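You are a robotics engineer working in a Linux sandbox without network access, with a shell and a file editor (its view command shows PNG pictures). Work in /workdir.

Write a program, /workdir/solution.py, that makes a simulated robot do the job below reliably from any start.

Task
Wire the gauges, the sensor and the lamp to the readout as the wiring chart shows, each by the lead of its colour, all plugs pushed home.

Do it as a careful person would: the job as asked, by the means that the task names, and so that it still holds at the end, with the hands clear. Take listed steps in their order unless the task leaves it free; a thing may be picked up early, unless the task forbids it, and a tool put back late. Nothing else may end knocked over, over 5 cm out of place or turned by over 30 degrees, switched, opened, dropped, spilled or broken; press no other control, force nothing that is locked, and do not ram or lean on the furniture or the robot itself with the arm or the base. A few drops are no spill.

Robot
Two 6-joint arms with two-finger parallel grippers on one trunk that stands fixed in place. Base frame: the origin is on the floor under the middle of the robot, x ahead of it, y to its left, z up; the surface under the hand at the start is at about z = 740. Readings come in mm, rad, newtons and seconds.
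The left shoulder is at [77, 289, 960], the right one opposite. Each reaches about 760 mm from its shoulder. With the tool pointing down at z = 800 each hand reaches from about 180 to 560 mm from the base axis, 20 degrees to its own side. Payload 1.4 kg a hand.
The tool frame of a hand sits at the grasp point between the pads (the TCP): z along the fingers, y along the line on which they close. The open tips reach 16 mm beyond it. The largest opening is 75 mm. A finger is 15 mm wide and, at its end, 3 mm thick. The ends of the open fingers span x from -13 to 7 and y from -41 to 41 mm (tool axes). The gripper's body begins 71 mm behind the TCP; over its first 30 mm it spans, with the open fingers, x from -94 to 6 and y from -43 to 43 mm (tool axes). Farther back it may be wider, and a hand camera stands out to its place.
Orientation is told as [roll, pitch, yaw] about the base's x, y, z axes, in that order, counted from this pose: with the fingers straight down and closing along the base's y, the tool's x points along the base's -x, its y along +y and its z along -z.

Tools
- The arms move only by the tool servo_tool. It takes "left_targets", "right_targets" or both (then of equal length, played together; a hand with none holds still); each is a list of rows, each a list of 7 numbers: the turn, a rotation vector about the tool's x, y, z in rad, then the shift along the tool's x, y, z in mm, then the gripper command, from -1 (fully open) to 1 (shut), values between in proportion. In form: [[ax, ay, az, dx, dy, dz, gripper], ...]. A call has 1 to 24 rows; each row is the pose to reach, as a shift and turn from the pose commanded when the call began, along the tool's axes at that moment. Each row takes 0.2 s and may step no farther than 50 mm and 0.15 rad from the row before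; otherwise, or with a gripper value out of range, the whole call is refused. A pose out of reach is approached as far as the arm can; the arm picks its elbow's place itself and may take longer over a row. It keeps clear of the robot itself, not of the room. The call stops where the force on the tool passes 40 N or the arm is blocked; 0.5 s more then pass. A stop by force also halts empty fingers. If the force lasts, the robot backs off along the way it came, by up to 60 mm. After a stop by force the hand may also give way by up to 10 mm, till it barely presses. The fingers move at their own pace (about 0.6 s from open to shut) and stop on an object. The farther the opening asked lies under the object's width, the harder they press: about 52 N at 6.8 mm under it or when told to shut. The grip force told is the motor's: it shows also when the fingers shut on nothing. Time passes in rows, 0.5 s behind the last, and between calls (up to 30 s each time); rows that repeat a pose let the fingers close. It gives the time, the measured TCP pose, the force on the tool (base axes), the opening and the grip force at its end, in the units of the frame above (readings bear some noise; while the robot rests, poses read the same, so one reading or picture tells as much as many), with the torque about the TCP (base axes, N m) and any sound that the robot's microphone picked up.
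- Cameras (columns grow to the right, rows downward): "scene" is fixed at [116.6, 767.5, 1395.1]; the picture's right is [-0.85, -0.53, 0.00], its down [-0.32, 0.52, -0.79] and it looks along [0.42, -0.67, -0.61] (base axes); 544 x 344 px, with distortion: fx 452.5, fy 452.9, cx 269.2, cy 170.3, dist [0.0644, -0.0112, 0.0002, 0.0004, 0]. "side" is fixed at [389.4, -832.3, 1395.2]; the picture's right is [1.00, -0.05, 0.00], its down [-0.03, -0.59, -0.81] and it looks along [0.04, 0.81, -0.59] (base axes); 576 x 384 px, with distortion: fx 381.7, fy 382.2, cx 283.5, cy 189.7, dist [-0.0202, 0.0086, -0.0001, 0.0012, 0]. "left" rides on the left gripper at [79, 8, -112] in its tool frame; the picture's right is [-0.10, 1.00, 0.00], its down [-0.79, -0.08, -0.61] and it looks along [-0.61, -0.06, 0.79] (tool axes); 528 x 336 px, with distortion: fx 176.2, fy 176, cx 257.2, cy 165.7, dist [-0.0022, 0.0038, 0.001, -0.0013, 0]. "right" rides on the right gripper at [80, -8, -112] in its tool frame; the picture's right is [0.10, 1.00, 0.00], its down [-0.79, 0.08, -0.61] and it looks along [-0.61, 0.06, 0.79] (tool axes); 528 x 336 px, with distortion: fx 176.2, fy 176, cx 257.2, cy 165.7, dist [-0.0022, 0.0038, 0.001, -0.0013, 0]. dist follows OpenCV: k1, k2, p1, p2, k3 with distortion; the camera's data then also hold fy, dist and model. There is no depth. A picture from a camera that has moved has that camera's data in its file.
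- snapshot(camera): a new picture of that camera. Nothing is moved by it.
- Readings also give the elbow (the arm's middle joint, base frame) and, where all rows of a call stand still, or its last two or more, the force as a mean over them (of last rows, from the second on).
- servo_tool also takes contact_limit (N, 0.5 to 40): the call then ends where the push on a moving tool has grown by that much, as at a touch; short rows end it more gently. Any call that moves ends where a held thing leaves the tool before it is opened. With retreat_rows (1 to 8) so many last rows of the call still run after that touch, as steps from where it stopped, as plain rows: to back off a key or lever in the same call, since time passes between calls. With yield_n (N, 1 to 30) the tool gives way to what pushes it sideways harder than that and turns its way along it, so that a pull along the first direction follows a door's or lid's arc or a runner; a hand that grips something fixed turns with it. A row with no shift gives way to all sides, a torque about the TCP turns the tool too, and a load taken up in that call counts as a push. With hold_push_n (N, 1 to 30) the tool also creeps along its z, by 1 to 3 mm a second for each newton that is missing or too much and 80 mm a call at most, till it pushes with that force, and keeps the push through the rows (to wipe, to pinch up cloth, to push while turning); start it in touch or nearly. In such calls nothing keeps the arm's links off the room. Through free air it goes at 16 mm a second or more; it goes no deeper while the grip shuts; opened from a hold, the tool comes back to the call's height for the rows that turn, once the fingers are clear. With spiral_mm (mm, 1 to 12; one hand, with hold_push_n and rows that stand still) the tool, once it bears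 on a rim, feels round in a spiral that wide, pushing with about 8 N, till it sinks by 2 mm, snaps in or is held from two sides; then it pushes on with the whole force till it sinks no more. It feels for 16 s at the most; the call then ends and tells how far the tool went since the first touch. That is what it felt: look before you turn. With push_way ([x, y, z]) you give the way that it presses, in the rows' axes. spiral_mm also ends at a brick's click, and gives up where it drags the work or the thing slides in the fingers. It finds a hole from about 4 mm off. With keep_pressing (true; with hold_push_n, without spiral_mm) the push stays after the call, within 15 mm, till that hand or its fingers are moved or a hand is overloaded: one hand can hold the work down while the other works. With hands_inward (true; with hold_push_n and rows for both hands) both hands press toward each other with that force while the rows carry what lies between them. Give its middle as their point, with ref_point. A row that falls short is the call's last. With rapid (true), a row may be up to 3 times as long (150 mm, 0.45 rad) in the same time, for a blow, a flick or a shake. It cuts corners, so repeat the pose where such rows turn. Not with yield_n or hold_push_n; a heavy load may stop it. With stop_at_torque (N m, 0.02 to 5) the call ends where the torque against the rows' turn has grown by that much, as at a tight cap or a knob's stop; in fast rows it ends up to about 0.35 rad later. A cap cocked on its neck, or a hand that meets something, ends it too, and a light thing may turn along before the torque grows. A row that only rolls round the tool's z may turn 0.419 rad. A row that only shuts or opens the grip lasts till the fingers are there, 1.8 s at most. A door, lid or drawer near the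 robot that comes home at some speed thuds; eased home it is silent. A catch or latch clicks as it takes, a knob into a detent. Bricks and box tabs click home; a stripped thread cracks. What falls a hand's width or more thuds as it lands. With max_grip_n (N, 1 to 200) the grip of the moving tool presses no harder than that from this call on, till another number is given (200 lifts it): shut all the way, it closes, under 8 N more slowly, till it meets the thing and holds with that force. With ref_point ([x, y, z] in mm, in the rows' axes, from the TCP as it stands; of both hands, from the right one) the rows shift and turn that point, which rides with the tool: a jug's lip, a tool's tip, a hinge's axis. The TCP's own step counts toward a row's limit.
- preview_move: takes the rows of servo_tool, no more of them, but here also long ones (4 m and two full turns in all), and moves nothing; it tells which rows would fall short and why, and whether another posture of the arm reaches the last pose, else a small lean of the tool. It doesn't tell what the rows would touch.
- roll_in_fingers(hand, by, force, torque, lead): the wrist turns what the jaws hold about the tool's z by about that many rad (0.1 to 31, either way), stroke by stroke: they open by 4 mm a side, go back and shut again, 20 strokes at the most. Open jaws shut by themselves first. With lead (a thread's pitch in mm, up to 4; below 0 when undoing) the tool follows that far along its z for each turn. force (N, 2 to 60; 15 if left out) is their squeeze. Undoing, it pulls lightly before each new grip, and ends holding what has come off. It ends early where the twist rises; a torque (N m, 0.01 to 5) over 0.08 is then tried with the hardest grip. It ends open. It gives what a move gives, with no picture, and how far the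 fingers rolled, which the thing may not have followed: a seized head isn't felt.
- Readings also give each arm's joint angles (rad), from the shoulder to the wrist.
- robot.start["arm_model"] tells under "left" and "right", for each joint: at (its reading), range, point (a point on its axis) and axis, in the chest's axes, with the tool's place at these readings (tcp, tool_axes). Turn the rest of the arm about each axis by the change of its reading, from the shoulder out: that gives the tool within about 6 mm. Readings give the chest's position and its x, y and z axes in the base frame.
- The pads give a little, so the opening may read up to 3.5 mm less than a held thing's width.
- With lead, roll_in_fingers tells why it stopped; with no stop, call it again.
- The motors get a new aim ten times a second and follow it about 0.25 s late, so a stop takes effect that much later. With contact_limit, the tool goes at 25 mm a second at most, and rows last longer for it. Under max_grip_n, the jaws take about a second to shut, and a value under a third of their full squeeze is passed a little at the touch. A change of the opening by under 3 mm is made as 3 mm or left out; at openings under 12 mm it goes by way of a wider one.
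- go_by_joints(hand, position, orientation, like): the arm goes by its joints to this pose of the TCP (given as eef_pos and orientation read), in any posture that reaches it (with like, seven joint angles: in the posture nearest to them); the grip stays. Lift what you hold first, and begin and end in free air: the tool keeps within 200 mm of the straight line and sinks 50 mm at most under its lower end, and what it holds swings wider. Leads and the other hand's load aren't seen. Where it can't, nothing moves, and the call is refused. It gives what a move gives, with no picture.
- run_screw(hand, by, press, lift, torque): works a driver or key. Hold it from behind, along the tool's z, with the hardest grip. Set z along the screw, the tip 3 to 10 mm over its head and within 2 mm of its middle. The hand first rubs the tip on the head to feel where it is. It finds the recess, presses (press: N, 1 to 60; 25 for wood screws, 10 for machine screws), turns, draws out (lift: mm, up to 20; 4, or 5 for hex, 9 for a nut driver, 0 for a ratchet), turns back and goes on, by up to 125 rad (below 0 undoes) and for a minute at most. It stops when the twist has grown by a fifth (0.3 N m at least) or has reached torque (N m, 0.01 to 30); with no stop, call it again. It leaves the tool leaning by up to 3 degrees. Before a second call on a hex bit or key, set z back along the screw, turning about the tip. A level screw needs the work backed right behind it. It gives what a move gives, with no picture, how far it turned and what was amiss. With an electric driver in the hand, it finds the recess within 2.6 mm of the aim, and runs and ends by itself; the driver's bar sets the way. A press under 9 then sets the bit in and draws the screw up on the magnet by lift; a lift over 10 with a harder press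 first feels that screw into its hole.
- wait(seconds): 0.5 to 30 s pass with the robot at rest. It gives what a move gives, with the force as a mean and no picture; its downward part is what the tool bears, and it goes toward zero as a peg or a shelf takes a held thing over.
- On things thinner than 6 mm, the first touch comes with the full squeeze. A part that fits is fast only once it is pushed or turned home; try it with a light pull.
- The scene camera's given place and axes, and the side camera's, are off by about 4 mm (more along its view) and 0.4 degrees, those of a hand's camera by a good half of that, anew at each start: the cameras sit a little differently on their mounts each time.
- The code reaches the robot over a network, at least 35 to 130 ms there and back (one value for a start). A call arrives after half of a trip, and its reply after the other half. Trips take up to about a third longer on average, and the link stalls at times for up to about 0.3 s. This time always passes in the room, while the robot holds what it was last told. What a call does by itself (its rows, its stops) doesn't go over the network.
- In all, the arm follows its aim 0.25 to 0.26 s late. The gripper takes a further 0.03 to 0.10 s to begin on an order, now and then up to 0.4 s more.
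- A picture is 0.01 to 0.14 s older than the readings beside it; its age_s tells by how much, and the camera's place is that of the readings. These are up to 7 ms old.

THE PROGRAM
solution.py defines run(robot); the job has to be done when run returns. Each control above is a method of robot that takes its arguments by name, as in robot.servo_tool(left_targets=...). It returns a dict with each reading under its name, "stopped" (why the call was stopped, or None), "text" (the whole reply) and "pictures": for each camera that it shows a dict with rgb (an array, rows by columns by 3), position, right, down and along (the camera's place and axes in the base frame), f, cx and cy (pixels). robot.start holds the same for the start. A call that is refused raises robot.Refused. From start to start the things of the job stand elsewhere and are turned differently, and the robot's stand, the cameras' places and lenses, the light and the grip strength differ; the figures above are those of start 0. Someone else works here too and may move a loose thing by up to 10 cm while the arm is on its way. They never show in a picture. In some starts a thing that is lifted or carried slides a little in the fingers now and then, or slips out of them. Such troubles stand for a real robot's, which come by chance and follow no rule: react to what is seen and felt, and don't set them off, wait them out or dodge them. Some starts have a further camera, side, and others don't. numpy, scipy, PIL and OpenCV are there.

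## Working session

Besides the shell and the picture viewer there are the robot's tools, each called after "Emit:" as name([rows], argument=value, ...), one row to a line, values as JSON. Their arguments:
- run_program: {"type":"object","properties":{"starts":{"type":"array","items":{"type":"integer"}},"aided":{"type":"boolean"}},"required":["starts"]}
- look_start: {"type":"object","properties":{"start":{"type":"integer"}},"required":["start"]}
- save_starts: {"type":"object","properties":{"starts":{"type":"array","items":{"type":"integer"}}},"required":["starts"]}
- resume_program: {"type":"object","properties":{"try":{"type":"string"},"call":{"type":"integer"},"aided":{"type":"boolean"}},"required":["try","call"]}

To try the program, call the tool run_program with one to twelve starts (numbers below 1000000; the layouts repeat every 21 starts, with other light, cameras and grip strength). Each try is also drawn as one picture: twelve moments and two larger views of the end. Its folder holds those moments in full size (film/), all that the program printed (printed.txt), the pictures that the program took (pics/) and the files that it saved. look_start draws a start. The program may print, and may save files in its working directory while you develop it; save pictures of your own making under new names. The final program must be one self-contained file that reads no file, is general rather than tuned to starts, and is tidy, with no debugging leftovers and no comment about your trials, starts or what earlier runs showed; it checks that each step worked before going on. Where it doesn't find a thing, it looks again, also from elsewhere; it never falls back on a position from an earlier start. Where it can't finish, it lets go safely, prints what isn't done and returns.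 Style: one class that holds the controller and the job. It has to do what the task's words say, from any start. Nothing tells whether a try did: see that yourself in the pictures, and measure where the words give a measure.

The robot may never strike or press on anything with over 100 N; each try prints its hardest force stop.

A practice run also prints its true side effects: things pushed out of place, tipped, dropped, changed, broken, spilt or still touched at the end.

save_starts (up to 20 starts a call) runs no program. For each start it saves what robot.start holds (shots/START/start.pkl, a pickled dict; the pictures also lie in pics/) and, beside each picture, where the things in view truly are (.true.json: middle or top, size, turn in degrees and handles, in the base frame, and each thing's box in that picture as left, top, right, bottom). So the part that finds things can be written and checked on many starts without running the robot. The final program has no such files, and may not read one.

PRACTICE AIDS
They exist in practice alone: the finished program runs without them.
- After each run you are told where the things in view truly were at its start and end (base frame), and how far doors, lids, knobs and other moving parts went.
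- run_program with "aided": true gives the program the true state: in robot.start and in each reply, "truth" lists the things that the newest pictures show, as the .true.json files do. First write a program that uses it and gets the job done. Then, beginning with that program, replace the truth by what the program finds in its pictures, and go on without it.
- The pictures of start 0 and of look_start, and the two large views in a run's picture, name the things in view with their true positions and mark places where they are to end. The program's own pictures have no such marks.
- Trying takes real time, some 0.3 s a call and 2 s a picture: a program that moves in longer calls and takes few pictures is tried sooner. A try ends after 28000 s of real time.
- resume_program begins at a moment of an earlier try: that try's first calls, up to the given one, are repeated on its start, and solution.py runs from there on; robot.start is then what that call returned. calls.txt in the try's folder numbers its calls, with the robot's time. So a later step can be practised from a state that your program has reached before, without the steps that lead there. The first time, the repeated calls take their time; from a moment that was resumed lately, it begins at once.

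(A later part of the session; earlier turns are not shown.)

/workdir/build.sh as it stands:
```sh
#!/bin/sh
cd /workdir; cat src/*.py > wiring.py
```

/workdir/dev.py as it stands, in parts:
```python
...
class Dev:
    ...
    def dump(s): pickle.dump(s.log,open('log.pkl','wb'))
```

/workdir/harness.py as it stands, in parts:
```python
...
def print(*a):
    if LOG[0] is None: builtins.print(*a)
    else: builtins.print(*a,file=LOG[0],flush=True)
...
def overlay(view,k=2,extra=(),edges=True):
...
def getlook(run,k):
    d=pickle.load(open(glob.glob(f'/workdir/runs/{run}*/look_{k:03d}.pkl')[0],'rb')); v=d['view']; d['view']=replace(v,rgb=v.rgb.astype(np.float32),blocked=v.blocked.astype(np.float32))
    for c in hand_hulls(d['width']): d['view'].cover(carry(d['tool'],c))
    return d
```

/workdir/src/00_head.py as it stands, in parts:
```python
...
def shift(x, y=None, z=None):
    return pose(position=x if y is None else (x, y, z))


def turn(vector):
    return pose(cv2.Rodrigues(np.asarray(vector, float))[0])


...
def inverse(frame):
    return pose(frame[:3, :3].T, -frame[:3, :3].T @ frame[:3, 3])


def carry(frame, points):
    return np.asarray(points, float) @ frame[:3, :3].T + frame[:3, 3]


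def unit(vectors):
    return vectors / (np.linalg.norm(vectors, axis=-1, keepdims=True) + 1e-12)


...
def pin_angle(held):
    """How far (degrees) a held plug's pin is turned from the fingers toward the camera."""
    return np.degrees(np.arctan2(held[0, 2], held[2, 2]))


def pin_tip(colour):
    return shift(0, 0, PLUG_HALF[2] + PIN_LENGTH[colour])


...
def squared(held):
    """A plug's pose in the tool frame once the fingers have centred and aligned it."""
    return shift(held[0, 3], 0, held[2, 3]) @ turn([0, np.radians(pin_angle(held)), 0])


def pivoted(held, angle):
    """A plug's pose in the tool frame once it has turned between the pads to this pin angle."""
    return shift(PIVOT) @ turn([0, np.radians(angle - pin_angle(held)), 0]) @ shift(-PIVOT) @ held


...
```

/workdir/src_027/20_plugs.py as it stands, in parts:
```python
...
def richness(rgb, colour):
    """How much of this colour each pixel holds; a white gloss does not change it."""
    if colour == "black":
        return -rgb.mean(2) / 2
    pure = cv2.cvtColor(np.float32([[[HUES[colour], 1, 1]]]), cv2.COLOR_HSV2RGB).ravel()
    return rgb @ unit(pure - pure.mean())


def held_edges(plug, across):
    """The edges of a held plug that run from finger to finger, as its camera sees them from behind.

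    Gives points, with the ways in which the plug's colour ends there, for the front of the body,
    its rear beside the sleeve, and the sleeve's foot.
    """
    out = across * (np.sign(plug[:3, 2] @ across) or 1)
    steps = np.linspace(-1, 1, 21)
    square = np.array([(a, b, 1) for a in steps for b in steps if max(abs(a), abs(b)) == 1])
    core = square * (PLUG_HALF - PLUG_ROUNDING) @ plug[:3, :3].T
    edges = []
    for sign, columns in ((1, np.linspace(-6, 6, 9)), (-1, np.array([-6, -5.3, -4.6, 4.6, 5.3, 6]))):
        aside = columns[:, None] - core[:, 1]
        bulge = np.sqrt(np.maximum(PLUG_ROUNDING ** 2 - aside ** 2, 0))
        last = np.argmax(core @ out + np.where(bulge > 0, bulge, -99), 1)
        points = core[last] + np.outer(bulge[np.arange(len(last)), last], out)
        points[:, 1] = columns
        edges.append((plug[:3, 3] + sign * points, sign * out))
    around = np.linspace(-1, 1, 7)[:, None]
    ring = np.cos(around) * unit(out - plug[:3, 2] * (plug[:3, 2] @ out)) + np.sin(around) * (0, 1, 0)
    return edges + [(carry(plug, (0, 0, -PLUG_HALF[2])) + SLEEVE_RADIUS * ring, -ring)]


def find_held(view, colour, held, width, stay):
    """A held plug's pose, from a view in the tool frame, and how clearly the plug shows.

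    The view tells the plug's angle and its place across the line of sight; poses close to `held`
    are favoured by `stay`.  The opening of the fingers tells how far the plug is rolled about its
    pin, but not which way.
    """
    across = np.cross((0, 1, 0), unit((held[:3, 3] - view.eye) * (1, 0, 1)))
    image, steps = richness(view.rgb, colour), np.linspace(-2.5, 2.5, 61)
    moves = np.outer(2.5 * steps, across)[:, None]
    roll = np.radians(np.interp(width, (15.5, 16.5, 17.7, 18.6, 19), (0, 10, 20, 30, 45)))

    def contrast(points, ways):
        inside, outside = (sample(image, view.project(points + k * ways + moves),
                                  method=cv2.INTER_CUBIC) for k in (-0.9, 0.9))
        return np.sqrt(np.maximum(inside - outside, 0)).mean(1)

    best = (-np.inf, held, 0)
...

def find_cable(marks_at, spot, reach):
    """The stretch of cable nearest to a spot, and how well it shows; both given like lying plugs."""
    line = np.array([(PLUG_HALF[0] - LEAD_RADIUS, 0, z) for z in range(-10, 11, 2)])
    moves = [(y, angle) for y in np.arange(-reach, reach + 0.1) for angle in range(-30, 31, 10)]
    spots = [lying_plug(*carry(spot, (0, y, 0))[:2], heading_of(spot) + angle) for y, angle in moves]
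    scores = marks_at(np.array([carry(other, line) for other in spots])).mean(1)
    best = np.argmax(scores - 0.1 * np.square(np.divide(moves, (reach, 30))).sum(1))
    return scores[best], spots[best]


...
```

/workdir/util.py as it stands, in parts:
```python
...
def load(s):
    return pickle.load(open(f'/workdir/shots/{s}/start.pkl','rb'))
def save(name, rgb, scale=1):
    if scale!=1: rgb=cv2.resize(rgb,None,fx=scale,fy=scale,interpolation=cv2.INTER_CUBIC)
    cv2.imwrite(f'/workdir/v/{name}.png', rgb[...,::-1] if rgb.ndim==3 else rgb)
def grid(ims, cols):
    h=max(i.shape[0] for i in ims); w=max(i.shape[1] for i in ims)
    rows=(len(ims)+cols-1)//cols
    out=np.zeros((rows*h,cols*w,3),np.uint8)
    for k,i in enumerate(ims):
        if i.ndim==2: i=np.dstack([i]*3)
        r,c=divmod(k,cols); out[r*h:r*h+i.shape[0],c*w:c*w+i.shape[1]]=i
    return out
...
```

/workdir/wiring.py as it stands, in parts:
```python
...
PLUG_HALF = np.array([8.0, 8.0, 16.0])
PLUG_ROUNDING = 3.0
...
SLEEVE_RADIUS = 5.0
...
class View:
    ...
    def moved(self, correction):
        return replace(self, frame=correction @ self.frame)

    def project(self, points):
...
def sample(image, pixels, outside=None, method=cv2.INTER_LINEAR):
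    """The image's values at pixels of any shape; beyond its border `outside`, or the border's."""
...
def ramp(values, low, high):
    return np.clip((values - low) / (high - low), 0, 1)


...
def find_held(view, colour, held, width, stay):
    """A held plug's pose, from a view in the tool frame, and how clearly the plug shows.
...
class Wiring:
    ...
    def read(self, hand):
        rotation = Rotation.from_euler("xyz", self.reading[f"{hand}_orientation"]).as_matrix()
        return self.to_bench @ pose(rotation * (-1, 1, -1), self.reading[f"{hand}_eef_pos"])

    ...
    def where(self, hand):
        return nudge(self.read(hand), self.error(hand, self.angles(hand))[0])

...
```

```bash
cd /workdir; cat sheet.py; cat t23.py | head -40; python3 sheet.py 028_start0 16,17,18,30,31,52 2 x
```

```text
import sys; from harness import *; import util
run=sys.argv[1]; ks=[int(x) for x in sys.argv[2].split(',')]; k=float(sys.argv[3]) if len(sys.argv)>3 else 1.5; crop=int(sys.argv[4]) if len(sys.argv)>4 else 0
ims=[]
for n in ks:
    d=getlook(run,n); ex=[] if d['held'] is None else [d['tool']@d['held']]
    im=overlay(d['view'],k,ex if len(sys.argv)<6 else [],len(sys.argv)<6)
    if crop: im=im[int((160-crop)*k):int((160+crop)*k),int((257-crop)*k):int((257+crop)*k)]
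    ims.append(util.lab(im[::-1,::-1],n))
util.save('a',util.grid(ims,max(1,min(len(ims),1600//ims[0].shape[1]))))
import sys; from harness import *; import util
def true_held(d):
    P=d['tool']@d['held']; t=min(d['truth'],key=lambda t:np.linalg.norm(t[1]-P[:3,3]))
    return t
ims=[]
for a in sys.argv[1:]:
  run,ks=a.split(':')
  for k in ks.split(','):
    d=getlook(run,int(k)); v=d['view'].moved(inverse(d['tool'])); c=d['colour']
    if d['held'] is None: continue
    held,clear=find_held(v,c,d["held"],d["width"],1.5)
    P=d['tool']@held; t=true_held(d); mid=(PIN_LENGTH[c]-12)/2
    print(run,k,c,'prior',d['held'][[0,2],3],'%.1f'%pin_angle(d['held']),'fit',held[[0,2],3],'%.1f'%pin_angle(held),'clear %.1f'%clear,'true-est',(carry(inverse(P),t[1])-(0,0,mid)).round(1),'tilt %d est %.1f'%(t[3],np.degrees(np.arccos(abs(P[2,2])))))
    K=5; im=overlay(v,K,[held],False); m=v.project((0,0,10.)).astype(int); im=im[(m[1]-28)*K:(m[1]+28)*K,(m[0]-19)*K:(m[0]+19)*K]
    ims.append(util.lab(im[::-1,::-1],k))
util.save('a',util.grid(ims,8))Traceback (most recent call last):
  File "/workdir/sheet.py", line 2, in <module>
    run=sys.argv[1]; ks=[int(x) for x in sys.argv[2].split(',')]; k=float(sys.argv[3]) if len(sys.argv)>3 else 1.5; crop=int(sys.argv[4]) if len(sys.argv)>4 else 0
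                                                                                                                         ~~~^^^^^^^^^^^^^
ValueError: invalid literal for int() with base 10: 'x'
```

```bash
cd /workdir; cat > t41.py <<'E'
import sys; from harness import *; import util
ims=[]
for a in sys.argv[1:]:
  run,ks=a.split(':')
  for k in ks.split(','):
    d=getlook(run,int(k)); v=d['view'].moved(inverse(d['tool'])); c=d['colour']
    K=6; m=v.project((0,0,10.)).astype(int)
    for ex in ([],[d['held']]):
        im=overlay(v,K,ex,False); im=im[(m[1]-30)*K:(m[1]+30)*K,(m[0]-21)*K:(m[0]+21)*K]
        ims.append(util.lab(im[::-1,::-1],k))
util.save('a',util.grid(ims,6))
E
python3 t41.py 028_start0:17,18,30,52,68,100,79,92,124
```

```text
(no output)
```

View /workdir/v/a.png

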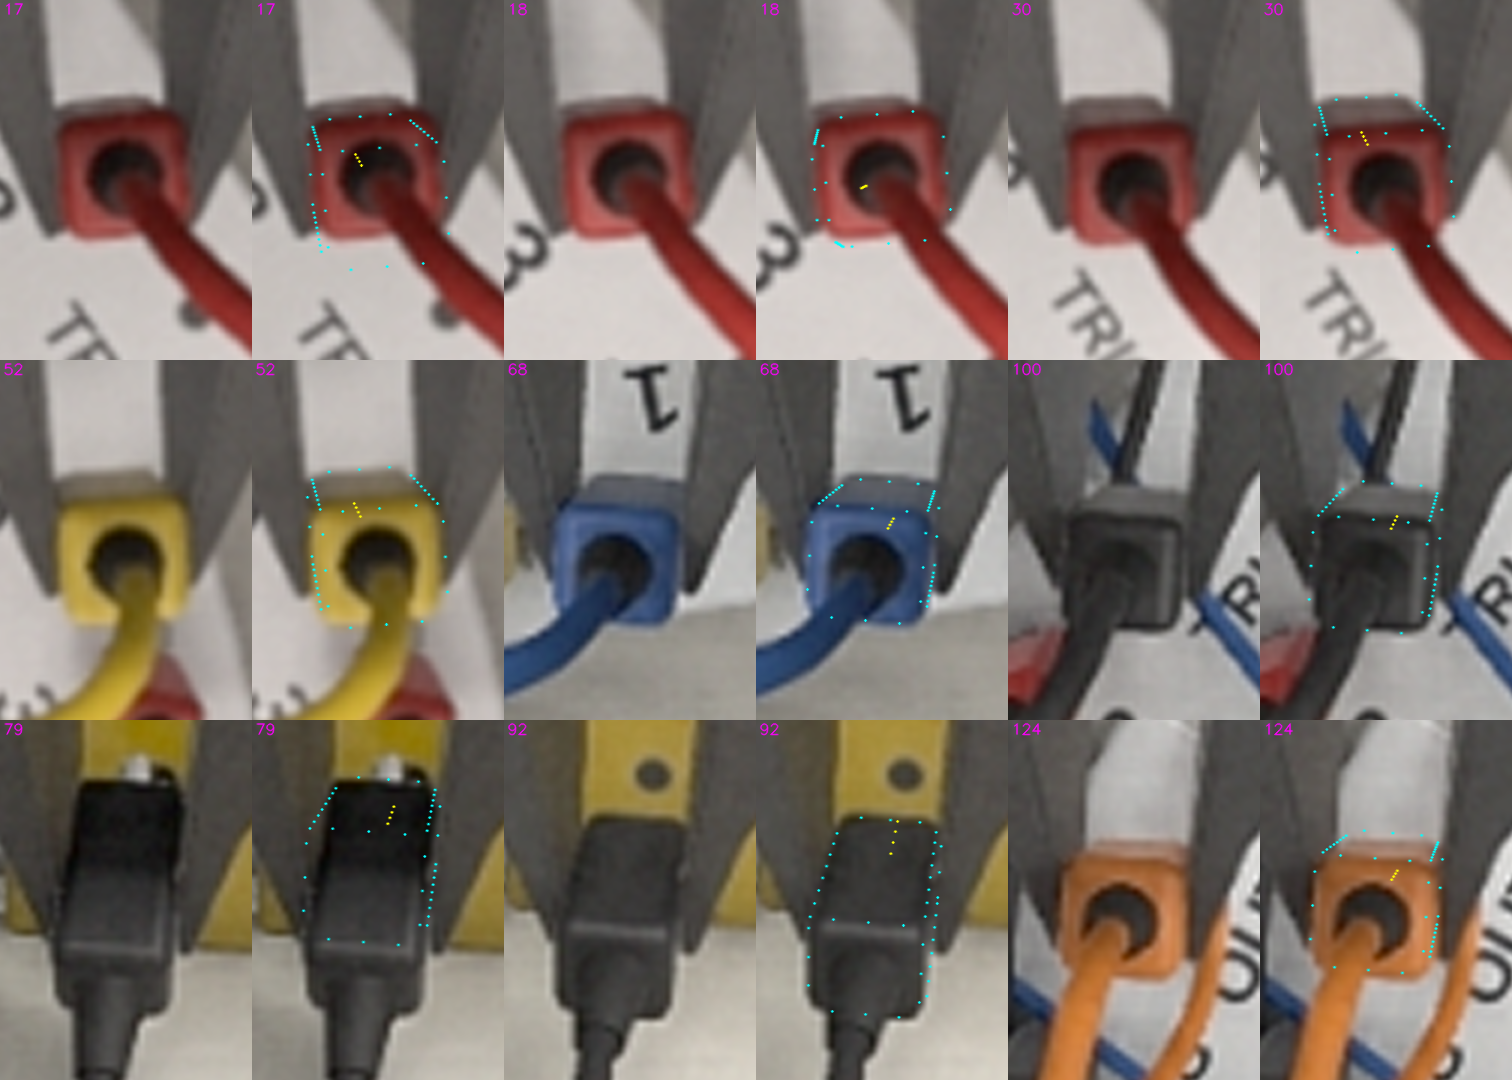

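```bash
cd /workdir; cat > t42.py <<'E'
# data set of held plugs with true angle and place
import sys; from harness import *
O=pickle.load(open('O.pkl','rb')); out=[]
FIX={12:np.array([352,80])}
for run in sorted(glob.glob('runs/02[2-9]*')+glob.glob('runs/03*')):
    s=int(run.split('start')[-1])%21
    for f in sorted(glob.glob(run+'/look_*.pkl')):
        d=pickle.load(open(f,'rb'))
        if d['held'] is None or not d['truth'] or not 12.5<d['width']<21 or not -90<pin_angle(d['held'])<-20: continue
        off=np.r_[np.array(O[s][:2])-FIX.get(s,O[s][:2]),0] if run<'runs/029' else np.zeros(3)
        if s not in (0,12) and run<'runs/029': continue
        P=d['tool']@d['held']; t=min(d['truth'],key=lambda t:np.linalg.norm(t[1]+off-P[:3,3]))
        c=t[0].split()[0]
        if np.linalg.norm(t[1]+off-P[:3,3])>15: continue
        al=np.arange(-110,0,.5); tl=np.array([np.degrees(np.arccos(-(d['tool']@turn([0,np.radians(a),0]))[2,2])) for a in al])
        a=al[np.argmin(np.abs(tl-t[3])+0.01*np.abs(al-pin_angle(d['held']))+(0.02*np.abs(al+45) if t[3]<20 else 0))]
        H=turn([0,np.radians(a),0]); H[:3,3]=carry(inverse(d['tool']),t[1]+off)-H[:3,2]*(PIN_LENGTH[c]-12)/2
        out.append((run[5:],int(f[-7:-4]),c,H))
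pickle.dump(out,open('heldset.pkl','wb')); print(len(out))
E
python3 t42.py; cat > t43.py <<'E'
import sys; from harness import *
S=pickle.load(open('heldset.pkl','rb')); rng=np.random.default_rng(0); R=[]
for run,k,c,H in S:
    d=getlook(run,k); v=d['view'].moved(inverse(d['tool'])); T=squared(H); sight=unit((T[:3,3]-v.eye)*(1,0,1)); row=[]
    for trial in range(4):
        da,dx=[(0,0),(0,2.5),(10,0),(-10,-1)][trial]
        prior=squared(shift(dx*np.cross((0,1,0),sight)+2*sight)@pivoted(T,pin_angle(T)+da))
        h,clear=find_held(v,c,prior,d['width'],1.5)
        e=(h@pin_tip(c))[:3,3]-(T@pin_tip(c))[:3,3]
        row+=[pin_angle(h)-pin_angle(T),e@np.cross((0,1,0),sight)]
    R.append(row); 
    if np.abs(row[::2]).max()>4.5 or len(sys.argv)>1: print(run,k,c,'a%.0f w%.1f clear %.1f'%(pin_angle(T),d['width'],clear),np.array(row))
R=np.array(R); print('median',np.median(R,0),'\nrms',np.sqrt((R**2).mean(0)),'bad',(np.abs(R[:,::2])>4.5).sum(0),len(R))
E
time python3 t43.py
```

```text
166
022_start0 25 red a-53 w15.0 clear 0.8 [20.  11.4 -3.3  4.9 27.3 16.2 -8.7 -7.8]
023_start0 36 blue a-50 w15.1 clear 2.5 [ 0.  -0.4 -0.7 -1.   0.7 -0.  -8.7 -6.6]
023_start0 39 blue a-52 w15.0 clear 0.4 [  0.    0.6   3.3   3.8   6.    4.7 -10.   -7.3]
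025_start0 178 black a-50 w15.1 clear 3.2 [-7.3 -2.9 -8.  -3.2 -6.7 -2.6 -8.7 -3.3]
025_start0 179 black a-51 w15.0 clear 3.0 [ 1.3  0.4 -6.  -1.3  2.   0.7 -6.7 -1.6]
025_start0 223 black a-34 w14.7 clear 4.0 [-4.  -4.3 -4.  -4.3 12.   4.7 -4.7 -4.5]
025_start0 224 black a-36 w14.7 clear 4.8 [ 9.3  3.2  9.3  3.2  9.3  3.8 10.   3.4]
025_start0 225 black a-37 w14.7 clear 4.9 [10.   3.5 10.   3.5  9.3  3.4 10.   3.5]
026_start12 17 blue a-49 w14.9 clear 0.7 [8.  2.  8.7 2.3 9.3 2.7 7.3 1.4]
028_start0 17 red a-42 w15.2 clear 4.0 [12.   8.3 12.   8.3 11.3  7.9 10.   7.4]
028_start0 18 red a-42 w15.1 clear 4.7 [11.3  7.8 11.3  7.8 10.7  7.3 10.   7.3]
028_start0 19 red a-42 w15.1 clear 4.3 [11.3  8.4 11.3  8.4 10.7  8.  10.   7.8]
028_start0 20 red a-37 w15.0 clear 3.1 [6.  4.  6.7 4.5 7.3 4.6 6.7 4.4]
028_start0 30 red a-45 w15.2 clear 0.7 [ 0.7 -0.1 16.  12.3 16.  12.1 -8.7 -6.8]
028_start0 31 red a-45 w15.2 clear 0.6 [  0.7   0.3  15.3  12.4  10.    7.4 -10.   -7.4]
028_start0 32 red a-43 w15.2 clear 0.7 [  0.7   1.    7.3   6.1   9.3   7.3 -12.   -8.5]
028_start0 52 yellow a-44 w15.1 clear 2.4 [ 0.7  0.6 10.   7.7 10.7  7.8  0.   0.2]
028_start0 53 yellow a-43 w15.1 clear 2.4 [-2.7 -2.   8.   6.   8.7  6.4 -3.3 -2.4]
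028_start0 54 yellow a-48 w15.1 clear 2.6 [ 2.   0.8 12.   8.3 11.3  7.6  2.7  1.1]
028_start0 60 blue a-49 w15.0 clear 3.1 [-0.7 -1.6 -0.7 -1.8 -0.  -1.4 -4.7 -4.4]
028_start0 68 blue a-46 w15.1 clear 2.3 [-0.7  0.1 16.  12.9 16.  12.9 -2.  -0.6]
028_start0 69 blue a-46 w15.1 clear 0.3 [  0.   -0.2  15.3  11.7  15.3  11.8 -10.7  -8.1]
028_start0 70 blue a-46 w15.1 clear 2.1 [-1.3 -0.3  9.3  8.4  9.3  8.2 -2.  -0.5]
028_start0 77 black a-86 w15.1 clear 5.4 [-0.7  0.  -1.3 -0.2  0.   0.1 -4.7 -1.1]
028_start0 78 black a-89 w15.0 clear 5.4 [-0.7 -0.6 -0.7 -0.6  2.7  0.2 -8.  -2. ]
028_start0 79 black a-89 w15.0 clear 5.5 [ 0.7 -0.   2.7  0.5  6.7  1.5  0.  -0.3]
028_start0 80 black a-89 w15.0 clear 5.7 [ 0.7 -0.7  1.3 -0.5  6.   0.6 -8.7 -2.8]
028_start0 81 black a-88 w15.0 clear 5.0 [ 0.  -0.8  0.  -0.8  5.3  0.6 -9.3 -2.7]
028_start0 82 black a-88 w15.0 clear 7.6 [ 0.   0.2  0.   0.2  5.3  1.6 -3.3 -0.5]
028_start0 100 black a-44 w15.1 clear 3.5 [-0.7 -1.1 15.3  9.8 10.7  6.  -1.3 -1.5]
028_start0 101 black a-44 w15.1 clear 4.1 [ 0.  -0.2  0.  -0.2 10.7  6.7 -0.7 -0.6]
028_start0 102 black a-44 w15.1 clear 1.6 [ 10.7   6.9  10.7   6.9  10.7   6.7 -10.   -6.1]
028_start0 125 orange a-41 w15.1 clear 3.9 [-1.3 -0.6 -2.  -0.7 12.   8.8 -2.7 -1.3]
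028_start0 126 orange a-44 w15.1 clear 3.8 [ 0.7  0.1 14.   9.2 14.   9.2  0.7  0.1]
028_start12 31 red a-46 w15.2 clear 2.7 [ 1.3  0.5 11.3  8.2 10.7  7.4  2.   1. ]
028_start12 32 red a-44 w15.2 clear 2.8 [ 0.  -0.  -0.7 -0.1 10.   7.5 -0.7 -0.3]
028_start12 33 red a-43 w15.2 clear 2.6 [0.7 0.6 9.3 7.1 9.3 6.9 0.7 0.5]
028_start12 57 yellow a-45 w15.2 clear 3.4 [ 0.   0.  11.3  8.6 10.7  8.   0.   0.1]
028_start12 58 yellow a-44 w15.2 clear 3.5 [ 0.  -0.2  0.  -0.2 10.7  7.7 -0.7 -0.6]
028_start12 59 yellow a-42 w15.2 clear 3.3 [-2.  -0.8  6.7  6.   8.   6.6 -3.3 -1.7]
028_start12 65 blue a-50 w14.9 clear 1.3 [-0.7 -1.  -0.7 -1.2 14.  10.5 -1.3 -1.8]
028_start12 66 blue a-50 w14.9 clear 0.4 [  0.7   0.3   0.7   0.3   1.3   0.7 -10.   -7.2]
028_start12 73 blue a-46 w15.2 clear 4.5 [11.3  7.1 11.3  7.1 12.   7.4 10.   6. ]
028_start12 74 blue a-40 w15.2 clear 4.2 [ 2.   1.9  3.3  3.2 10.   7.5  3.3  3. ]
028_start12 75 blue a-39 w15.2 clear 3.3 [1.3 1.5 1.3 2.2 9.3 7.1 2.  2.2]
028_start12 84 black a-84 w15.2 clear 5.3 [ 0.7 -0.2  3.3  0.6  5.3  1.1  0.  -0.6]
028_start12 85 black a-85 w15.2 clear 5.9 [ 0.7 -0.2  2.7  0.1  5.3  0.9  0.  -0.6]
028_start12 86 black a-84 w15.2 clear 5.0 [ 0.  -0.6  0.7 -0.6  4.   0.3 -7.3 -2.7]
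028_start12 87 black a-85 w15.2 clear 4.5 [ 0.7 -0.   3.3  0.5  6.7  1.6  0.7 -0.1]
028_start12 88 black a-82 w15.2 clear 5.8 [ 0.7 -0.6  1.3 -0.6  4.7  0.4 -2.7 -1.6]
028_start12 154 orange a-28 w15.2 clear 4.0 [-2.7 -0.8 -3.3 -0.9 -3.3 -1.  -8.  -4.8]
028_start12 155 orange a-34 w15.2 clear 4.2 [ 0.7 -0.9  4.7  2.1  4.7  2.   0.7 -1.1]
028_start12 156 orange a-36 w15.2 clear 3.6 [ 0.7 -0.3  0.7 -0.3  8.   4.7  0.7 -0.6]
median [ 0.  -0.3  0.  -0.2  0.7  0.2 -1.3 -0.9] 
rms [3.  1.8 4.6 3.3 5.7 3.7 3.9 2.5] bad [11 27 45 27] 166
real	0m58.771s
user	0m58.723s
sys	0m0.183s
```

```bash
cd /workdir; python3 - <<'E'
s=open('src/20_plugs.py').read()
i=s.index('def held_edges'); k=s.index('def find_cable')
new='''def held_edges(plug, across):
    """The edges of a held plug that run from finger to finger, as its camera sees them from behind.

    Gives points, with the ways that lead off the rear face, for the front of the body, its rear
    beside the sleeve, the crease between the rear face and the side in view, and the sleeve's foot.
    """
    out = across * (np.sign(plug[:3, 2] @ across) or 1)
    steps = np.linspace(-1, 1, 21)
    square = np.array([(a, b, 1) for a in steps for b in steps if max(abs(a), abs(b)) == 1])
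    core = square * (PLUG_HALF - PLUG_ROUNDING) @ plug[:3, :3].T
    edges = []
    for sign, columns in ((1, np.linspace(-5, 5, 9)), (-1, np.array([-6, -5.3, -4.6, 4.6, 5.3, 6]))):
        aside = columns[:, None] - core[:, 1]
        bulge = np.sqrt(np.maximum(PLUG_ROUNDING ** 2 - aside ** 2, 0))
        last = np.argmax(core @ out + np.where(bulge > 0, bulge, -99), 1)
        points = core[last] + np.outer(bulge[np.arange(len(last)), last], out)
        points[:, 1] = columns
        edges.append((plug[:3, 3] + sign * points, sign * out))
    edges.append((edges[0][0] - 2 * (PLUG_HALF[2] - PLUG_ROUNDING) * plug[:3, 2] - CREASE * out, out))
    around = np.linspace(-1, 1, 7)[:, None]
    ring = np.cos(around) * unit(out - plug[:3, 2] * (plug[:3, 2] @ out)) + np.sin(around) * (0, 1, 0)
    return edges + [(carry(plug, (0, 0, -PLUG_HALF[2])) + SLEEVE_RADIUS * ring, -ring)]

CREASE, W = 0.3, [0.6, 0.5, 0.7, 0.15]
def find_held(view, colour, held, width, stay):
    """A held plug's pose, from a view in the tool frame, and how clearly the plug shows.

    The view tells the plug's angle and its place across the line of sight; poses close to `held`
    are favoured by `stay`.  The opening of the fingers tells how far the plug is rolled about its
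    pin, but not which way.  A side that is seen at a slant is glossy and has lost its colour.
    """
    across = np.cross((0, 1, 0), unit((held[:3, 3] - view.eye) * (1, 0, 1)))
    steps = np.linspace(-2.5, 2.5, 61)
    moves = np.outer(2.5 * steps, across)[:, None]
    roll = np.radians(np.interp(width, (15.5, 16.5, 17.7, 18.6, 19), (0, 10, 20, 30, 45)))

    def contrast(points, ways, plain=0.0):
        inside, outside = (sample(view.rgb, view.project(points + k * ways + moves),
                                  method=cv2.INTER_CUBIC) for k in (-0.8, 0.8))
        return np.sqrt(np.maximum(richness(inside - outside, colour),
                                  plain * np.linalg.norm(inside - outside, axis=-1))).mean(1)

    best = (-np.inf, held, 0)
    for step, roll in product(steps, {roll, -roll}):
        plug = held @ turn([0, np.radians(8 * step), 0])
        front, rear, crease, foot = held_edges(plug @ turn([0, 0, roll]), across)
        clear = [contrast(*front, W[0]), contrast(*rear)]
        if colour != "black":
            clear.append(contrast(*foot))
        side = ramp(np.abs((front[0] - crease[0])[0] @ across), 1, 2.5)
        cable = contrast(front[0][[2, 6]] + [(0, -8, 0), (0, 8, 0)], front[1])      # runs on to the sides
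        apart = steps ** 2 + step ** 2
        scores = (np.sum(clear, 0) + W[1] * side * contrast(*crease, W[0]) - W[2] * cable
                  - W[3] * apart + stay * np.exp(-apart / 0.4))
        k = scores.argmax()
        if scores[k] > best[0]:
            best = (scores[k], shift(moves[k, 0]) @ plug, np.min(clear, 0)[k])
    return best[1:]


'''
s=s[:i]+new+s[k:]
s=s.replace("return -rgb.mean(2) / 2","return -rgb.mean(-1) / 2")
open('src/20_plugs.py','w').write(s)
E
sh build.sh; cat > t43.py <<'E'
import sys; from harness import *
S=pickle.load(open('heldset.pkl','rb')); R=[]
exec(sys.argv[1] if len(sys.argv)>1 else '')
for run,k,c,H in S:
    if pin_angle(H)<-75: continue
    d=getlook(run,k); v=d['view'].moved(inverse(d['tool'])); T=squared(H); sight=unit((T[:3,3]-v.eye)*(1,0,1)); row=[]
    for trial in range(4):
        da,dx=[(0,0),(0,2.5),(10,0),(-10,-1)][trial]
        prior=squared(shift(dx*np.cross((0,1,0),sight)+2*sight)@pivoted(T,pin_angle(T)+da))
        h,clear=find_held(v,c,prior,d['width'],1.5)
        e=(h@pin_tip(c))[:3,3]-(T@pin_tip(c))[:3,3]
        row+=[pin_angle(h)-pin_angle(T),e@np.cross((0,1,0),sight)]
    R.append(row); 
    if np.abs(row[::2]).max()>4.5 and len(sys.argv)>2: print(run,k,c,'a%.0f w%.1f clear %.1f'%(pin_angle(T),d['width'],clear),np.array(row))
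R=np.array(R); print(sys.argv[1:],'median',np.median(R,0),'rms',np.sqrt((R**2).mean(0)),'bad',(np.abs(R[:,::2])>4.5).sum(0),len(R))
E
export OMP_NUM_THREADS=1; python3 t43.py "" v & python3 t43.py "wiring.W[1]=1.0"; wait
```

```text
['wiring.W[1]=1.0'] median [-0.7 -0.6 -1.3 -0.7 -0.7 -0.4 -2.  -1.2] rms [5.  3.3 5.4 3.7 7.7 5.4 4.4 2.8] bad [18 20 25 28] 148
022_start0 22 red a-48 w15.1 clear 2.1 [20.  14.1 20.  14.1 20.7 14.3 -0.7 -1.2]
022_start0 25 red a-53 w15.0 clear 0.8 [-8.7 -7.8 -8.7 -7.8 26.7 16.1 -9.3 -8.1]
023_start0 22 red a-48 w15.1 clear 1.5 [ 20.   14.7  20.   15.   20.7  15.  -10.   -7.2]
023_start0 36 blue a-50 w15.1 clear 2.4 [ -0.7  -0.8  -1.3  -1.1  -0.7  -0.7 -10.   -7.4]
023_start0 39 blue a-52 w15.0 clear 0.3 [ 0.   0.8  2.   2.9  4.7  3.8 -9.3 -5.4]
025_start0 27 red a-47 w15.1 clear 2.1 [19.3 13.6 20.  13.9 18.7 13.4 -1.3 -1.4]
025_start0 29 red a-46 w15.1 clear 3.4 [-1.3 -0.7 -1.3 -0.7 18.  13.6 -2.  -1. ]
025_start0 178 black a-50 w15.1 clear 5.1 [-5.3 -1.4 -5.3 -1.4 -4.7 -1.1 -5.3 -1.3]
025_start0 179 black a-51 w15.0 clear 3.5 [ 0.7  0.1 -6.  -1.5 -5.3 -1.  -6.7 -1.8]
025_start0 223 black a-34 w14.7 clear 4.1 [13.3  5.2 13.3  5.2 12.7  5.   9.3  2. ]
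025_start0 224 black a-36 w14.7 clear 5.2 [15.3  7.4 15.3  7.4 14.7  7.1 10.   3.6]
025_start0 225 black a-37 w14.7 clear 4.8 [16.7  8.  16.7  8.  15.3  7.2 10.   3.5]
025_start0 249 orange a-37 w15.0 clear 4.6 [ -2.   -1.3  -0.7  -0.5  -1.3  -0.9 -12.7  -8.9]
026_start0 14 orange a-52 w15.1 clear 4.4 [-0.7 -0.9 -1.3 -1.2  0.  -0.7 -8.7 -6.1]
026_start12 8 blue a-50 w15.2 clear 2.5 [-1.3 -1.3 -2.  -1.8 28.7 20.7 -8.  -5.6]
026_start12 14 blue a-50 w14.9 clear 2.8 [-0.7 -1.  -2.7 -2.2 -1.3 -1.7 -9.3 -6.7]
026_start12 16 blue a-50 w14.9 clear 3.0 [-2.  -1.2 -2.7 -1.7 -2.7 -1.6 -8.7 -6. ]
026_start12 17 blue a-49 w14.9 clear 0.1 [ 12.7  10.5  12.7  10.5  12.7  10.5 -10.7  -7.7]
028_start0 18 red a-42 w15.1 clear 3.5 [ 0.  -0.8  0.  -1.  12.7  8.3 -0.  -1.1]
028_start0 19 red a-42 w15.1 clear 3.4 [12.7  9.1 12.7  9.1 12.7  9.  -0.7 -0.6]
028_start0 20 red a-37 w15.0 clear 3.0 [-0.7 -0.6  0.  -0.2  8.7  5.5  8.   5.3]
028_start0 60 blue a-49 w15.0 clear 3.2 [-0.7 -1.6 -3.3 -4.  24.7 16.8 -5.3 -4.9]
028_start0 61 blue a-49 w15.0 clear 3.0 [-4.7 -3.2 -4.7 -3.2 30.  22.2 -5.3 -3.6]
028_start0 70 blue a-46 w15.1 clear 3.5 [ 0.   0.6 -0.7  0.5 17.3 13.3 -0.7  0.4]
028_start0 126 orange a-44 w15.1 clear 3.7 [0.7 0.1 1.3 0.4 6.7 4.4 0.7 0.1]
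028_start12 15 red a-50 w15.2 clear 4.2 [ 0.  -0.4  0.  -0.4  0.7 -0.  -4.7 -3.6]
028_start12 65 blue a-50 w14.9 clear 1.3 [-0.7 -0.7 13.3 10.  24.  18.6 -9.3 -8.1]
028_start12 66 blue a-50 w14.9 clear 2.8 [ 0.  -0.2  0.  -0.2  0.7  0.2 -7.3 -5.1]
028_start12 73 blue a-46 w15.2 clear 4.3 [6.7 3.2 7.3 3.4 7.3 3.5 6.7 3. ]
028_start12 74 blue a-40 w15.2 clear 3.6 [12.   9.  12.7  9.1 12.   8.7 10.   8. ]
028_start12 75 blue a-39 w15.2 clear 3.7 [11.3  8.6 12.   9.  11.3  8.3 10.   7.8]
028_start12 154 orange a-28 w15.2 clear 3.4 [ -9.3  -5.5  -8.7  -5.   -9.3  -5.4 -10.   -5.9]
['', 'v'] median [-0.7 -0.5 -0.7 -0.6  0.  -0.1 -1.3 -1.1] rms [4.4 3.  4.7 3.2 7.1 4.9 4.1 2.7] bad [15 17 25 25] 148
```

```bash
cd /workdir; python3 - <<'E'
s=open('src/20_plugs.py').read()
i=s.index('def held_edges'); k=s.index('def find_cable')
new='''def held_edges(plug, up):
    """The edges of a held plug that run from finger to finger, as its camera sees them from behind.

    Gives points, with the ways that lead off the rear face, for the front of the upper side, the
    rear face's upper edge, its lower edge beside the sleeve, and the sleeve's foot.
    """
    steps = np.linspace(-1, 1, 21)
    square = np.array([(a, b, 0) for a in steps for b in steps if max(abs(a), abs(b)) == 1])
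    core = square * (PLUG_HALF - PLUG_ROUNDING) @ plug[:3, :3].T
    middle, beside = np.linspace(-5, 5, 9), np.array([-6, -5.3, -4.6, 4.6, 5.3, 6])
    edges = []
    for end, out, columns in ((1, up, middle), (-1, up, middle), (-1, -up, beside)):
        aside = columns[:, None] - core[:, 1]
        bulge = np.sqrt(np.maximum(PLUG_ROUNDING ** 2 - aside ** 2, 0))
        last = np.argmax(core @ out + np.where(bulge > 0, bulge, -99), 1)
        points = core[last] + np.outer(bulge[np.arange(len(last)), last], out)
        points[:, 1] = columns
        edges.append((points + carry(plug, (0, 0, end * (PLUG_HALF[2] - PLUG_ROUNDING))), out))
    around = np.linspace(-1, 1, 7)[:, None]
    ring = np.cos(around) * unit(up - plug[:3, 2] * (plug[:3, 2] @ up)) + np.sin(around) * (0, 1, 0)
    return edges + [(carry(plug, (0, 0, -PLUG_HALF[2])) + SLEEVE_RADIUS * ring, -ring)]

W = [0.6, 0.7, 0.7, 0.15, 1.5, 0.3]
def find_held(view, colour, held, width, stay):
    """A held plug's pose, from a view in the tool frame, and how clearly the plug shows.

    The view tells the plug's angle and its place across the line of sight; poses close to `held`
    are favoured by `stay`.  The opening of the fingers tells how far the plug is rolled about its
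    pin, but not which way.  A side that is seen at a slant is glossy and has lost its colour.
    """
    up = np.cross(unit((held[:3, 3] - view.eye) * (1, 0, 1)), (0, 1, 0))
    steps = np.linspace(-2.5, 2.5, 61)
    moves = np.outer(2.5 * steps, up)[:, None]
    roll = np.radians(np.interp(width, (15.5, 16.5, 17.7, 18.6, 19), (0, 10, 20, 30, 45)))

    def contrast(points, ways, plain=0.0):
        inside, outside = (sample(view.rgb, view.project(points + k * ways + moves),
                                  method=cv2.INTER_CUBIC) for k in (-0.8, 0.8))
        return np.sqrt(np.maximum(richness(inside - outside, colour),
                                  plain * np.linalg.norm(inside - outside, axis=-1))).mean(1)

    best = (-np.inf, held, 0)
    for step, roll in product(steps, {roll, -roll}):
        plug = held @ turn([0, np.radians(8 * step), 0])
        if plug[:3, 2] @ up < 0:
            continue
        front, (crease, _), rear, foot = held_edges(plug @ turn([0, 0, roll]), up)
        side = ramp((view.project(crease[4]) - view.project(front[0][4]))[1] * -1, 1, 2.5)
        clear = contrast(*rear) + (contrast(*foot) if colour != "black" else 0)
        cable = contrast(front[0][[2, 6]] + [(0, -8, 0), (0, 8, 0)], up, W[0])      # runs on to the sides
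        apart = steps ** 2 + step ** 2
        scores = (clear + W[1] * contrast(crease - W[5] * up, up, W[0]) + side * (contrast(*front, W[0]) - W[2] * cable - W[4])
                  - W[3] * apart + stay * np.exp(-apart / 0.4))
        k = scores.argmax()
        if scores[k] > best[0]:
            best = (scores[k], shift(moves[k, 0]) @ plug, clear[k])
    return best[1:]


'''
s=s[:i]+new+s[k:]
open('src/20_plugs.py','w').write(s)
E
sh build.sh; python3 - <<'E'
from harness import *
d=getlook('028_start0',92); v=d['view'].moved(inverse(d['tool'])); held=d['held']
up = np.cross(unit((held[:3, 3] - v.eye) * (1, 0, 1)), (0, 1, 0)); print(up, held[:3,2]@up)
for e in held_edges(held,up): print(v.project(e[0][len(e[0])//2]))
E
export OMP_NUM_THREADS=1; python3 t43.py "" v & python3 t43.py "wiring.W[2]=0.3"; wait
```

```text
[-0.8  0.  -0.5] 0.509949522396334
[259.1 165.8]
[262.2 151.6]
[268.9 134. ]
[263.  145.8]
022_start0 24 red a-5 w15.0 clear 6.2 [  0.   -0.    0.    2.5  10.    4.6 -28.  -11.3]
022_start0 25 red a-53 w15.0 clear 7.6 [-8.7 -7.8 -8.7 -7.8 -8.  -7.2 -9.3 -8.1]
022_start0 26 red a-5 w15.0 clear 6.5 [  0.   -0.    0.    2.5  10.    4.6 -28.7 -11.8]
023_start0 36 blue a-50 w15.1 clear 6.6 [ -1.3  -1.1  -2.   -1.4  -1.3  -1.  -10.7  -7.7]
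023_start0 38 blue a-52 w15.0 clear 8.8 [ -1.3  -1.7  -2.   -2.2  -1.3  -1.8 -10.   -7.2]
023_start0 39 blue a-52 w15.0 clear 2.1 [ -2.   -0.8   2.    2.9  14.   11.1 -11.3  -8. ]
025_start0 178 black a-50 w15.1 clear 5.1 [-5.3 -1.4 -5.3 -1.4 -4.7 -1.1 -5.3 -1.3]
025_start0 179 black a-51 w15.0 clear 3.5 [-6.7 -1.8 -6.  -1.5 -6.  -1.5 -6.7 -1.8]
025_start0 223 black a-34 w14.7 clear 6.1 [-2.7 -3.9 -2.7 -3.9 -2.7 -4.  -5.3 -5. ]
025_start0 224 black a-36 w14.7 clear 4.1 [ -1.3  -1.8 -19.3  -6.3  -1.3  -2.1  -4.   -3. ]
025_start0 225 black a-37 w14.7 clear 3.6 [-10.   -9.8   0.   -1.2  -0.7  -1.9 -11.3 -10.6]
025_start0 249 orange a-37 w15.0 clear 13.2 [  0.   -0.2  -2.7  -1.8  -3.3  -2.2 -11.3  -8.1]
025_start0 266 orange a-32 w15.1 clear 11.4 [-2.  -1.5 -8.  -5.7 -8.  -5.7 -9.3 -6.7]
026_start12 8 blue a-50 w15.2 clear 7.4 [-1.3 -1.3 -2.7 -1.9 -1.3 -1.3 -9.3 -6.5]
026_start12 9 blue a-50 w15.2 clear 8.6 [ 0.  -0.4  0.  -0.4  0.7  0.1 -8.7 -5.9]
026_start12 14 blue a-50 w14.9 clear 9.3 [ -0.7  -0.5  -3.3  -2.5   0.7  -0.1 -10.   -7.2]
026_start12 16 blue a-50 w14.9 clear 8.9 [-2.  -1.2 -2.7 -1.5 -2.  -1.3 -8.7 -5.8]
026_start12 17 blue a-49 w14.9 clear 0.6 [  0.7   0.5   8.    6.2   8.7   6.5 -10.   -7.4]
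026_start12 22 blue a-50 w14.9 clear 9.0 [ 0.  -0.2 -0.7 -0.5 -0.7 -0.7 -8.  -5.5]
028_start0 20 red a-37 w15.0 clear 5.6 [ 0.7 -0.1 -2.  -1.7  4.   2.5 -9.3 -7.7]
028_start0 61 blue a-49 w15.0 clear 7.3 [-2.  -1.2 -4.7 -3.2 -4.7 -3.1 -5.3 -3.6]
028_start12 15 red a-50 w15.2 clear 9.0 [ 0.7  0.1  0.7  0.1  0.7 -0.  -4.7 -3.6]
028_start12 45 yellow a-64 w15.2 clear 9.0 [-3.3 -1.7 -4.  -2.  -3.3 -1.6 -4.7 -2.3]
028_start12 65 blue a-50 w14.9 clear 5.0 [-0.7 -0.5 -0.7 -0.5 12.7  9.4 -9.3 -7.9]
028_start12 66 blue a-50 w14.9 clear 7.1 [ 0.  -0.2  0.  -0.2  9.3  6.3 -8.  -5.2]
028_start12 73 blue a-46 w15.2 clear 9.1 [6.  2.7 6.7 3.  6.7 3.2 5.3 2.5]
028_start12 116 black a-69 w15.2 clear 5.1 [-2.  -0.3 -3.3 -0.8 -2.  -0.2 -4.7 -1.2]
028_start12 142 orange a-50 w15.2 clear 11.0 [ 0.   0.2 -0.7  0.1  0.   0.3 -6.  -3.3]
028_start12 154 orange a-28 w15.2 clear 10.6 [ -5.3  -2.8 -10.7  -6.3  -4.7  -2.5 -12.   -7.6]
028_start12 155 orange a-34 w15.2 clear 10.4 [-4.  -4.1 -4.  -3.9 -4.  -4.  -4.7 -4.8]
028_start12 156 orange a-36 w15.2 clear 7.8 [  2.    0.3  -3.3  -3.2  -3.3  -3.2 -10.   -8.1]
['', 'v'] median [-0.7 -0.5 -1.3 -0.8  0.  -0.4 -2.  -1.3] rms [1.9 1.4 2.8 1.7 2.9 2.  5.3 3.2] bad [ 6  9 13 30] 148
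['wiring.W[2]=0.3'] median [-0.7 -0.6 -1.3 -0.8 -0.3 -0.4 -2.  -1.3] rms [1.9 1.4 2.8 1.7 2.5 1.7 5.3 3.2] bad [ 6  9 13 28] 148
```

```bash
cd /workdir; sed -i 's/if pin_angle(H)<-75: continue/if not -75<pin_angle(H)<-25: continue/; s/prior,d\[.width.\],1.5)/prior,d["width"],STAY)/; s/^S=pickle/STAY=1.5; S=pickle/' t43.py; export OMP_NUM_THREADS=1; (python3 t43.py "wiring.W[2]=0.3;STAY=0.8"; python3 t43.py "wiring.W[2]=0.3;wiring.W[4]=2.5";  python3 t43.py "wiring.W[2]=0.3;wiring.W[1]=1.0"; python3 t43.py "wiring.W[2]=0;wiring.W[4]=2.5;STAY=1") & (python3 t43.py "wiring.W[2]=0.3;wiring.W[0]=1"; python3 t43.py "wiring.W[2]=0.3;wiring.W[5]=0"; python3 t43.py "wiring.W[2]=0.3;wiring.W[5]=0.7"; python3 t43.py "wiring.W[2]=0.3;wiring.W[3]=0.05"); wait
```

```text
['wiring.W[2]=0.3;STAY=0.8'] median [-0.7 -0.7 -1.3 -0.8 -0.  -0.4 -2.  -1.2] rms [2.3 1.7 2.8 1.7 2.4 1.8 3.6 2.5] bad [ 8  9 10 17] 142
['wiring.W[2]=0.3;wiring.W[0]=1'] median [-1.3 -0.7 -1.3 -0.8 -0.7 -0.5 -2.  -1.3] rms [2.6 1.9 3.4 1.9 2.3 1.7 4.6 3.2] bad [10 12 11 27] 142
['wiring.W[2]=0.3;wiring.W[5]=0'] median [-0.7 -0.6 -0.7 -0.8  0.  -0.4 -2.  -1.3] rms [1.9 1.3 2.8 1.7 2.4 1.7 4.2 2.9] bad [ 5  9  8 28] 142
['wiring.W[2]=0.3;wiring.W[4]=2.5'] median [-0.7 -0.6 -0.7 -0.7  0.  -0.4 -2.  -1.3] rms [2.2 1.7 3.4 2.2 2.6 1.9 4.1 2.9] bad [ 7 11 11 25] 142
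['wiring.W[2]=0.3;wiring.W[1]=1.0'] median [-0.7 -0.6 -1.3 -0.8 -0.7 -0.5 -2.  -1.2] rms [2.  1.4 2.9 1.7 2.3 1.7 4.2 2.9] bad [ 6  9 12 27] 142
['wiring.W[2]=0.3;wiring.W[5]=0.7'] median [-0.7 -0.5 -0.7 -0.7  0.  -0.4 -1.3 -1.1] rms [1.7 1.4 3.2 1.7 2.2 1.7 4.  2.9] bad [ 5  9 10 26] 142
['wiring.W[2]=0.3;wiring.W[3]=0.05'] median [-0.7 -0.7 -1.  -0.8 -0.7 -0.4 -1.3 -1.1] rms [2.8 1.7 3.3 1.8 2.7 2.  4.3 2.8] bad [ 8 10 12 23] 142
['wiring.W[2]=0;wiring.W[4]=2.5;STAY=1'] median [-0.7 -0.7 -1.3 -0.7 -0.7 -0.4 -2.  -1.2] rms [2.2 1.7 3.1 2.  2.6 2.  3.7 2.5] bad [ 7  9 11 18] 142
```

```bash
cd /workdir; python3 - <<'E'
s=open('src/20_plugs.py').read()
s=s.replace('''
W = [0.6, 0.7, 0.7, 0.15, 1.5, 0.3]
def find_held(view, colour, held, width, stay):''','''

def find_held(view, colour, held, width):''')
s=s.replace('''    The view tells the plug's angle and its place across the line of sight; poses close to `held`
    are favoured by `stay`.  The opening of the fingers tells how far the plug is rolled about its
    pin, but not which way.  A side that is seen at a slant is glossy and has lost its colour.
''','''    The view tells the plug's angle and its place across the line of sight; poses close to `held`
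    are favoured.  The opening of the fingers tells how far the plug is rolled about its pin, but
    not which way.  The upper side, seen at a slant, is glossy and may have lost its colour.
''')
i=s.index("        front, (crease, _), rear, foot"); k=s.index("        k = scores.argmax()\n        if scores[k] > best[0]:\n            best = (scores[k], shift(moves")
s=s[:i]+'''        (front, _), (crease, _), rear, foot = held_edges(plug @ turn([0, 0, roll]), up)
        clear = contrast(*rear) + (contrast(*foot) if colour != "black" else 0)
        side_shows = ramp(view.project(front[4])[1] - view.project(crease[4])[1], 1, 2.5)
        runs_on = contrast(front[[2, 6]] + [(0, -8, 0), (0, 8, 0)], up, 0.6)      # as a cable would
        apart = steps ** 2 + step ** 2
        scores = (clear + 0.7 * contrast(crease - 0.6 * up, up, 0.6)
                  + side_shows * (contrast(front, up, 0.6) - 0.3 * runs_on - 1.5)
                  - 0.15 * apart + 1.2 * np.exp(-apart / 0.4))
'''+s[k:]
open('src/20_plugs.py','w').write(s)
E
sed -i 's/,STAY)/)/' t43.py; sh build.sh; python3 t43.py; python3 sheet.py 028_start12 17,18,19,20,21,22 1 ; grep -n "look 1[789]\|look 2[012] " runs/028_start12/log.txt | head
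```

```text
[] median [-0.7 -0.6 -0.7 -0.7  0.  -0.4 -1.3 -1.1] rms [2.  1.5 3.3 1.8 2.4 1.9 3.6 2.6] bad [ 7  9 10 20] 142
37:  look 17 left call 67 backing 271 corr [ 0.2 -0.9  0.3] [ 0.1 -0.1 -0.2] 
40:  look 18 left call 69 backing 41 corr [-0.8  0.8  0.5] [-0.  -0.3  0.4] 
41:  look 19 left call 71 backing 38 corr [-0.9 -0.1  0.7] [-0.1 -0.1  0. ] 
42:  look 20 left call 73 backing 53 corr [-0.7 -0.6 -0.4] [ 0. -0.  0.] 
43:  look 21 left call 75 backing 50 corr [-0.   0.5  0.4] [ 0.  -0.1  0.1] 
45:  look 22 left call 79 backing 272 corr [ 0.2 -0.7  0.2] [-0.   0.  -0.1] 
```

View /workdir/v/a.png

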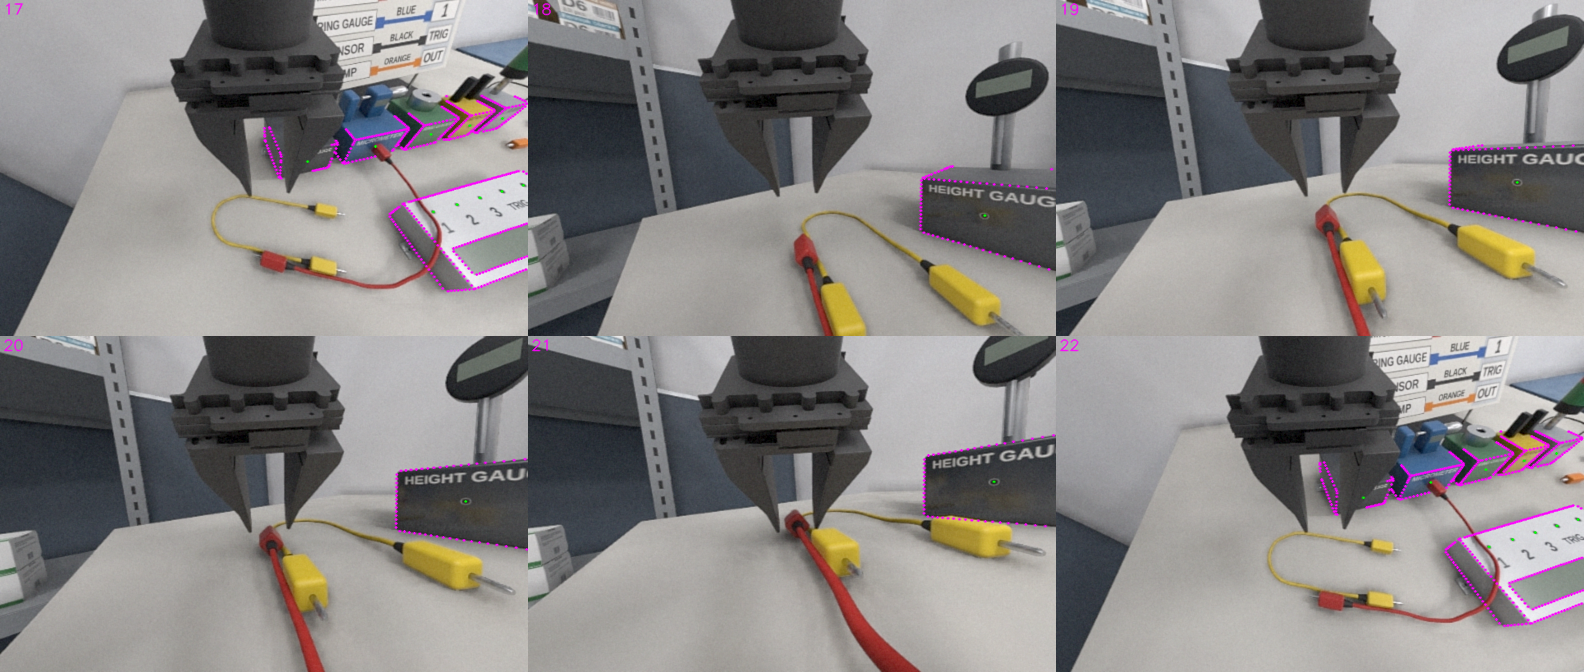

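```bash
cd /workdir; sed -n 73,79p runs/028_start12/calls.txt | cut -c1-300; python3 - <<'E'
from harness import *
for k in (21,22):
    d=getlook('028_start12',k); print(d['tool'][:3,3],[t for t in d['truth'] if t[0].startswith('red')])
E
python3 sheet.py 028_start0 83,87,88,91,111,115,119,123 0.75 0 x
```

```text
73 103.3 s snapshot
74 104.6 s servo_tool
75 104.8 s snapshot
76 106.2 s servo_tool
77 107.5 s servo_tool
78 111.4 s servo_tool
79 111.5 s snapshot
[ 28.8 294.3  20.2] [('red plug', array([ 30., 302.,  11.]), 150.0, 90), ('red plug', array([146.,  68.,  35.]), -6.0, 89)]
[ 69.9 299.7 151.2] [('red plug', array([ 28., 302.,  11.]), 153.0, 90), ('red plug', array([146.,  68.,  35.]), -7.0, 89)]
```

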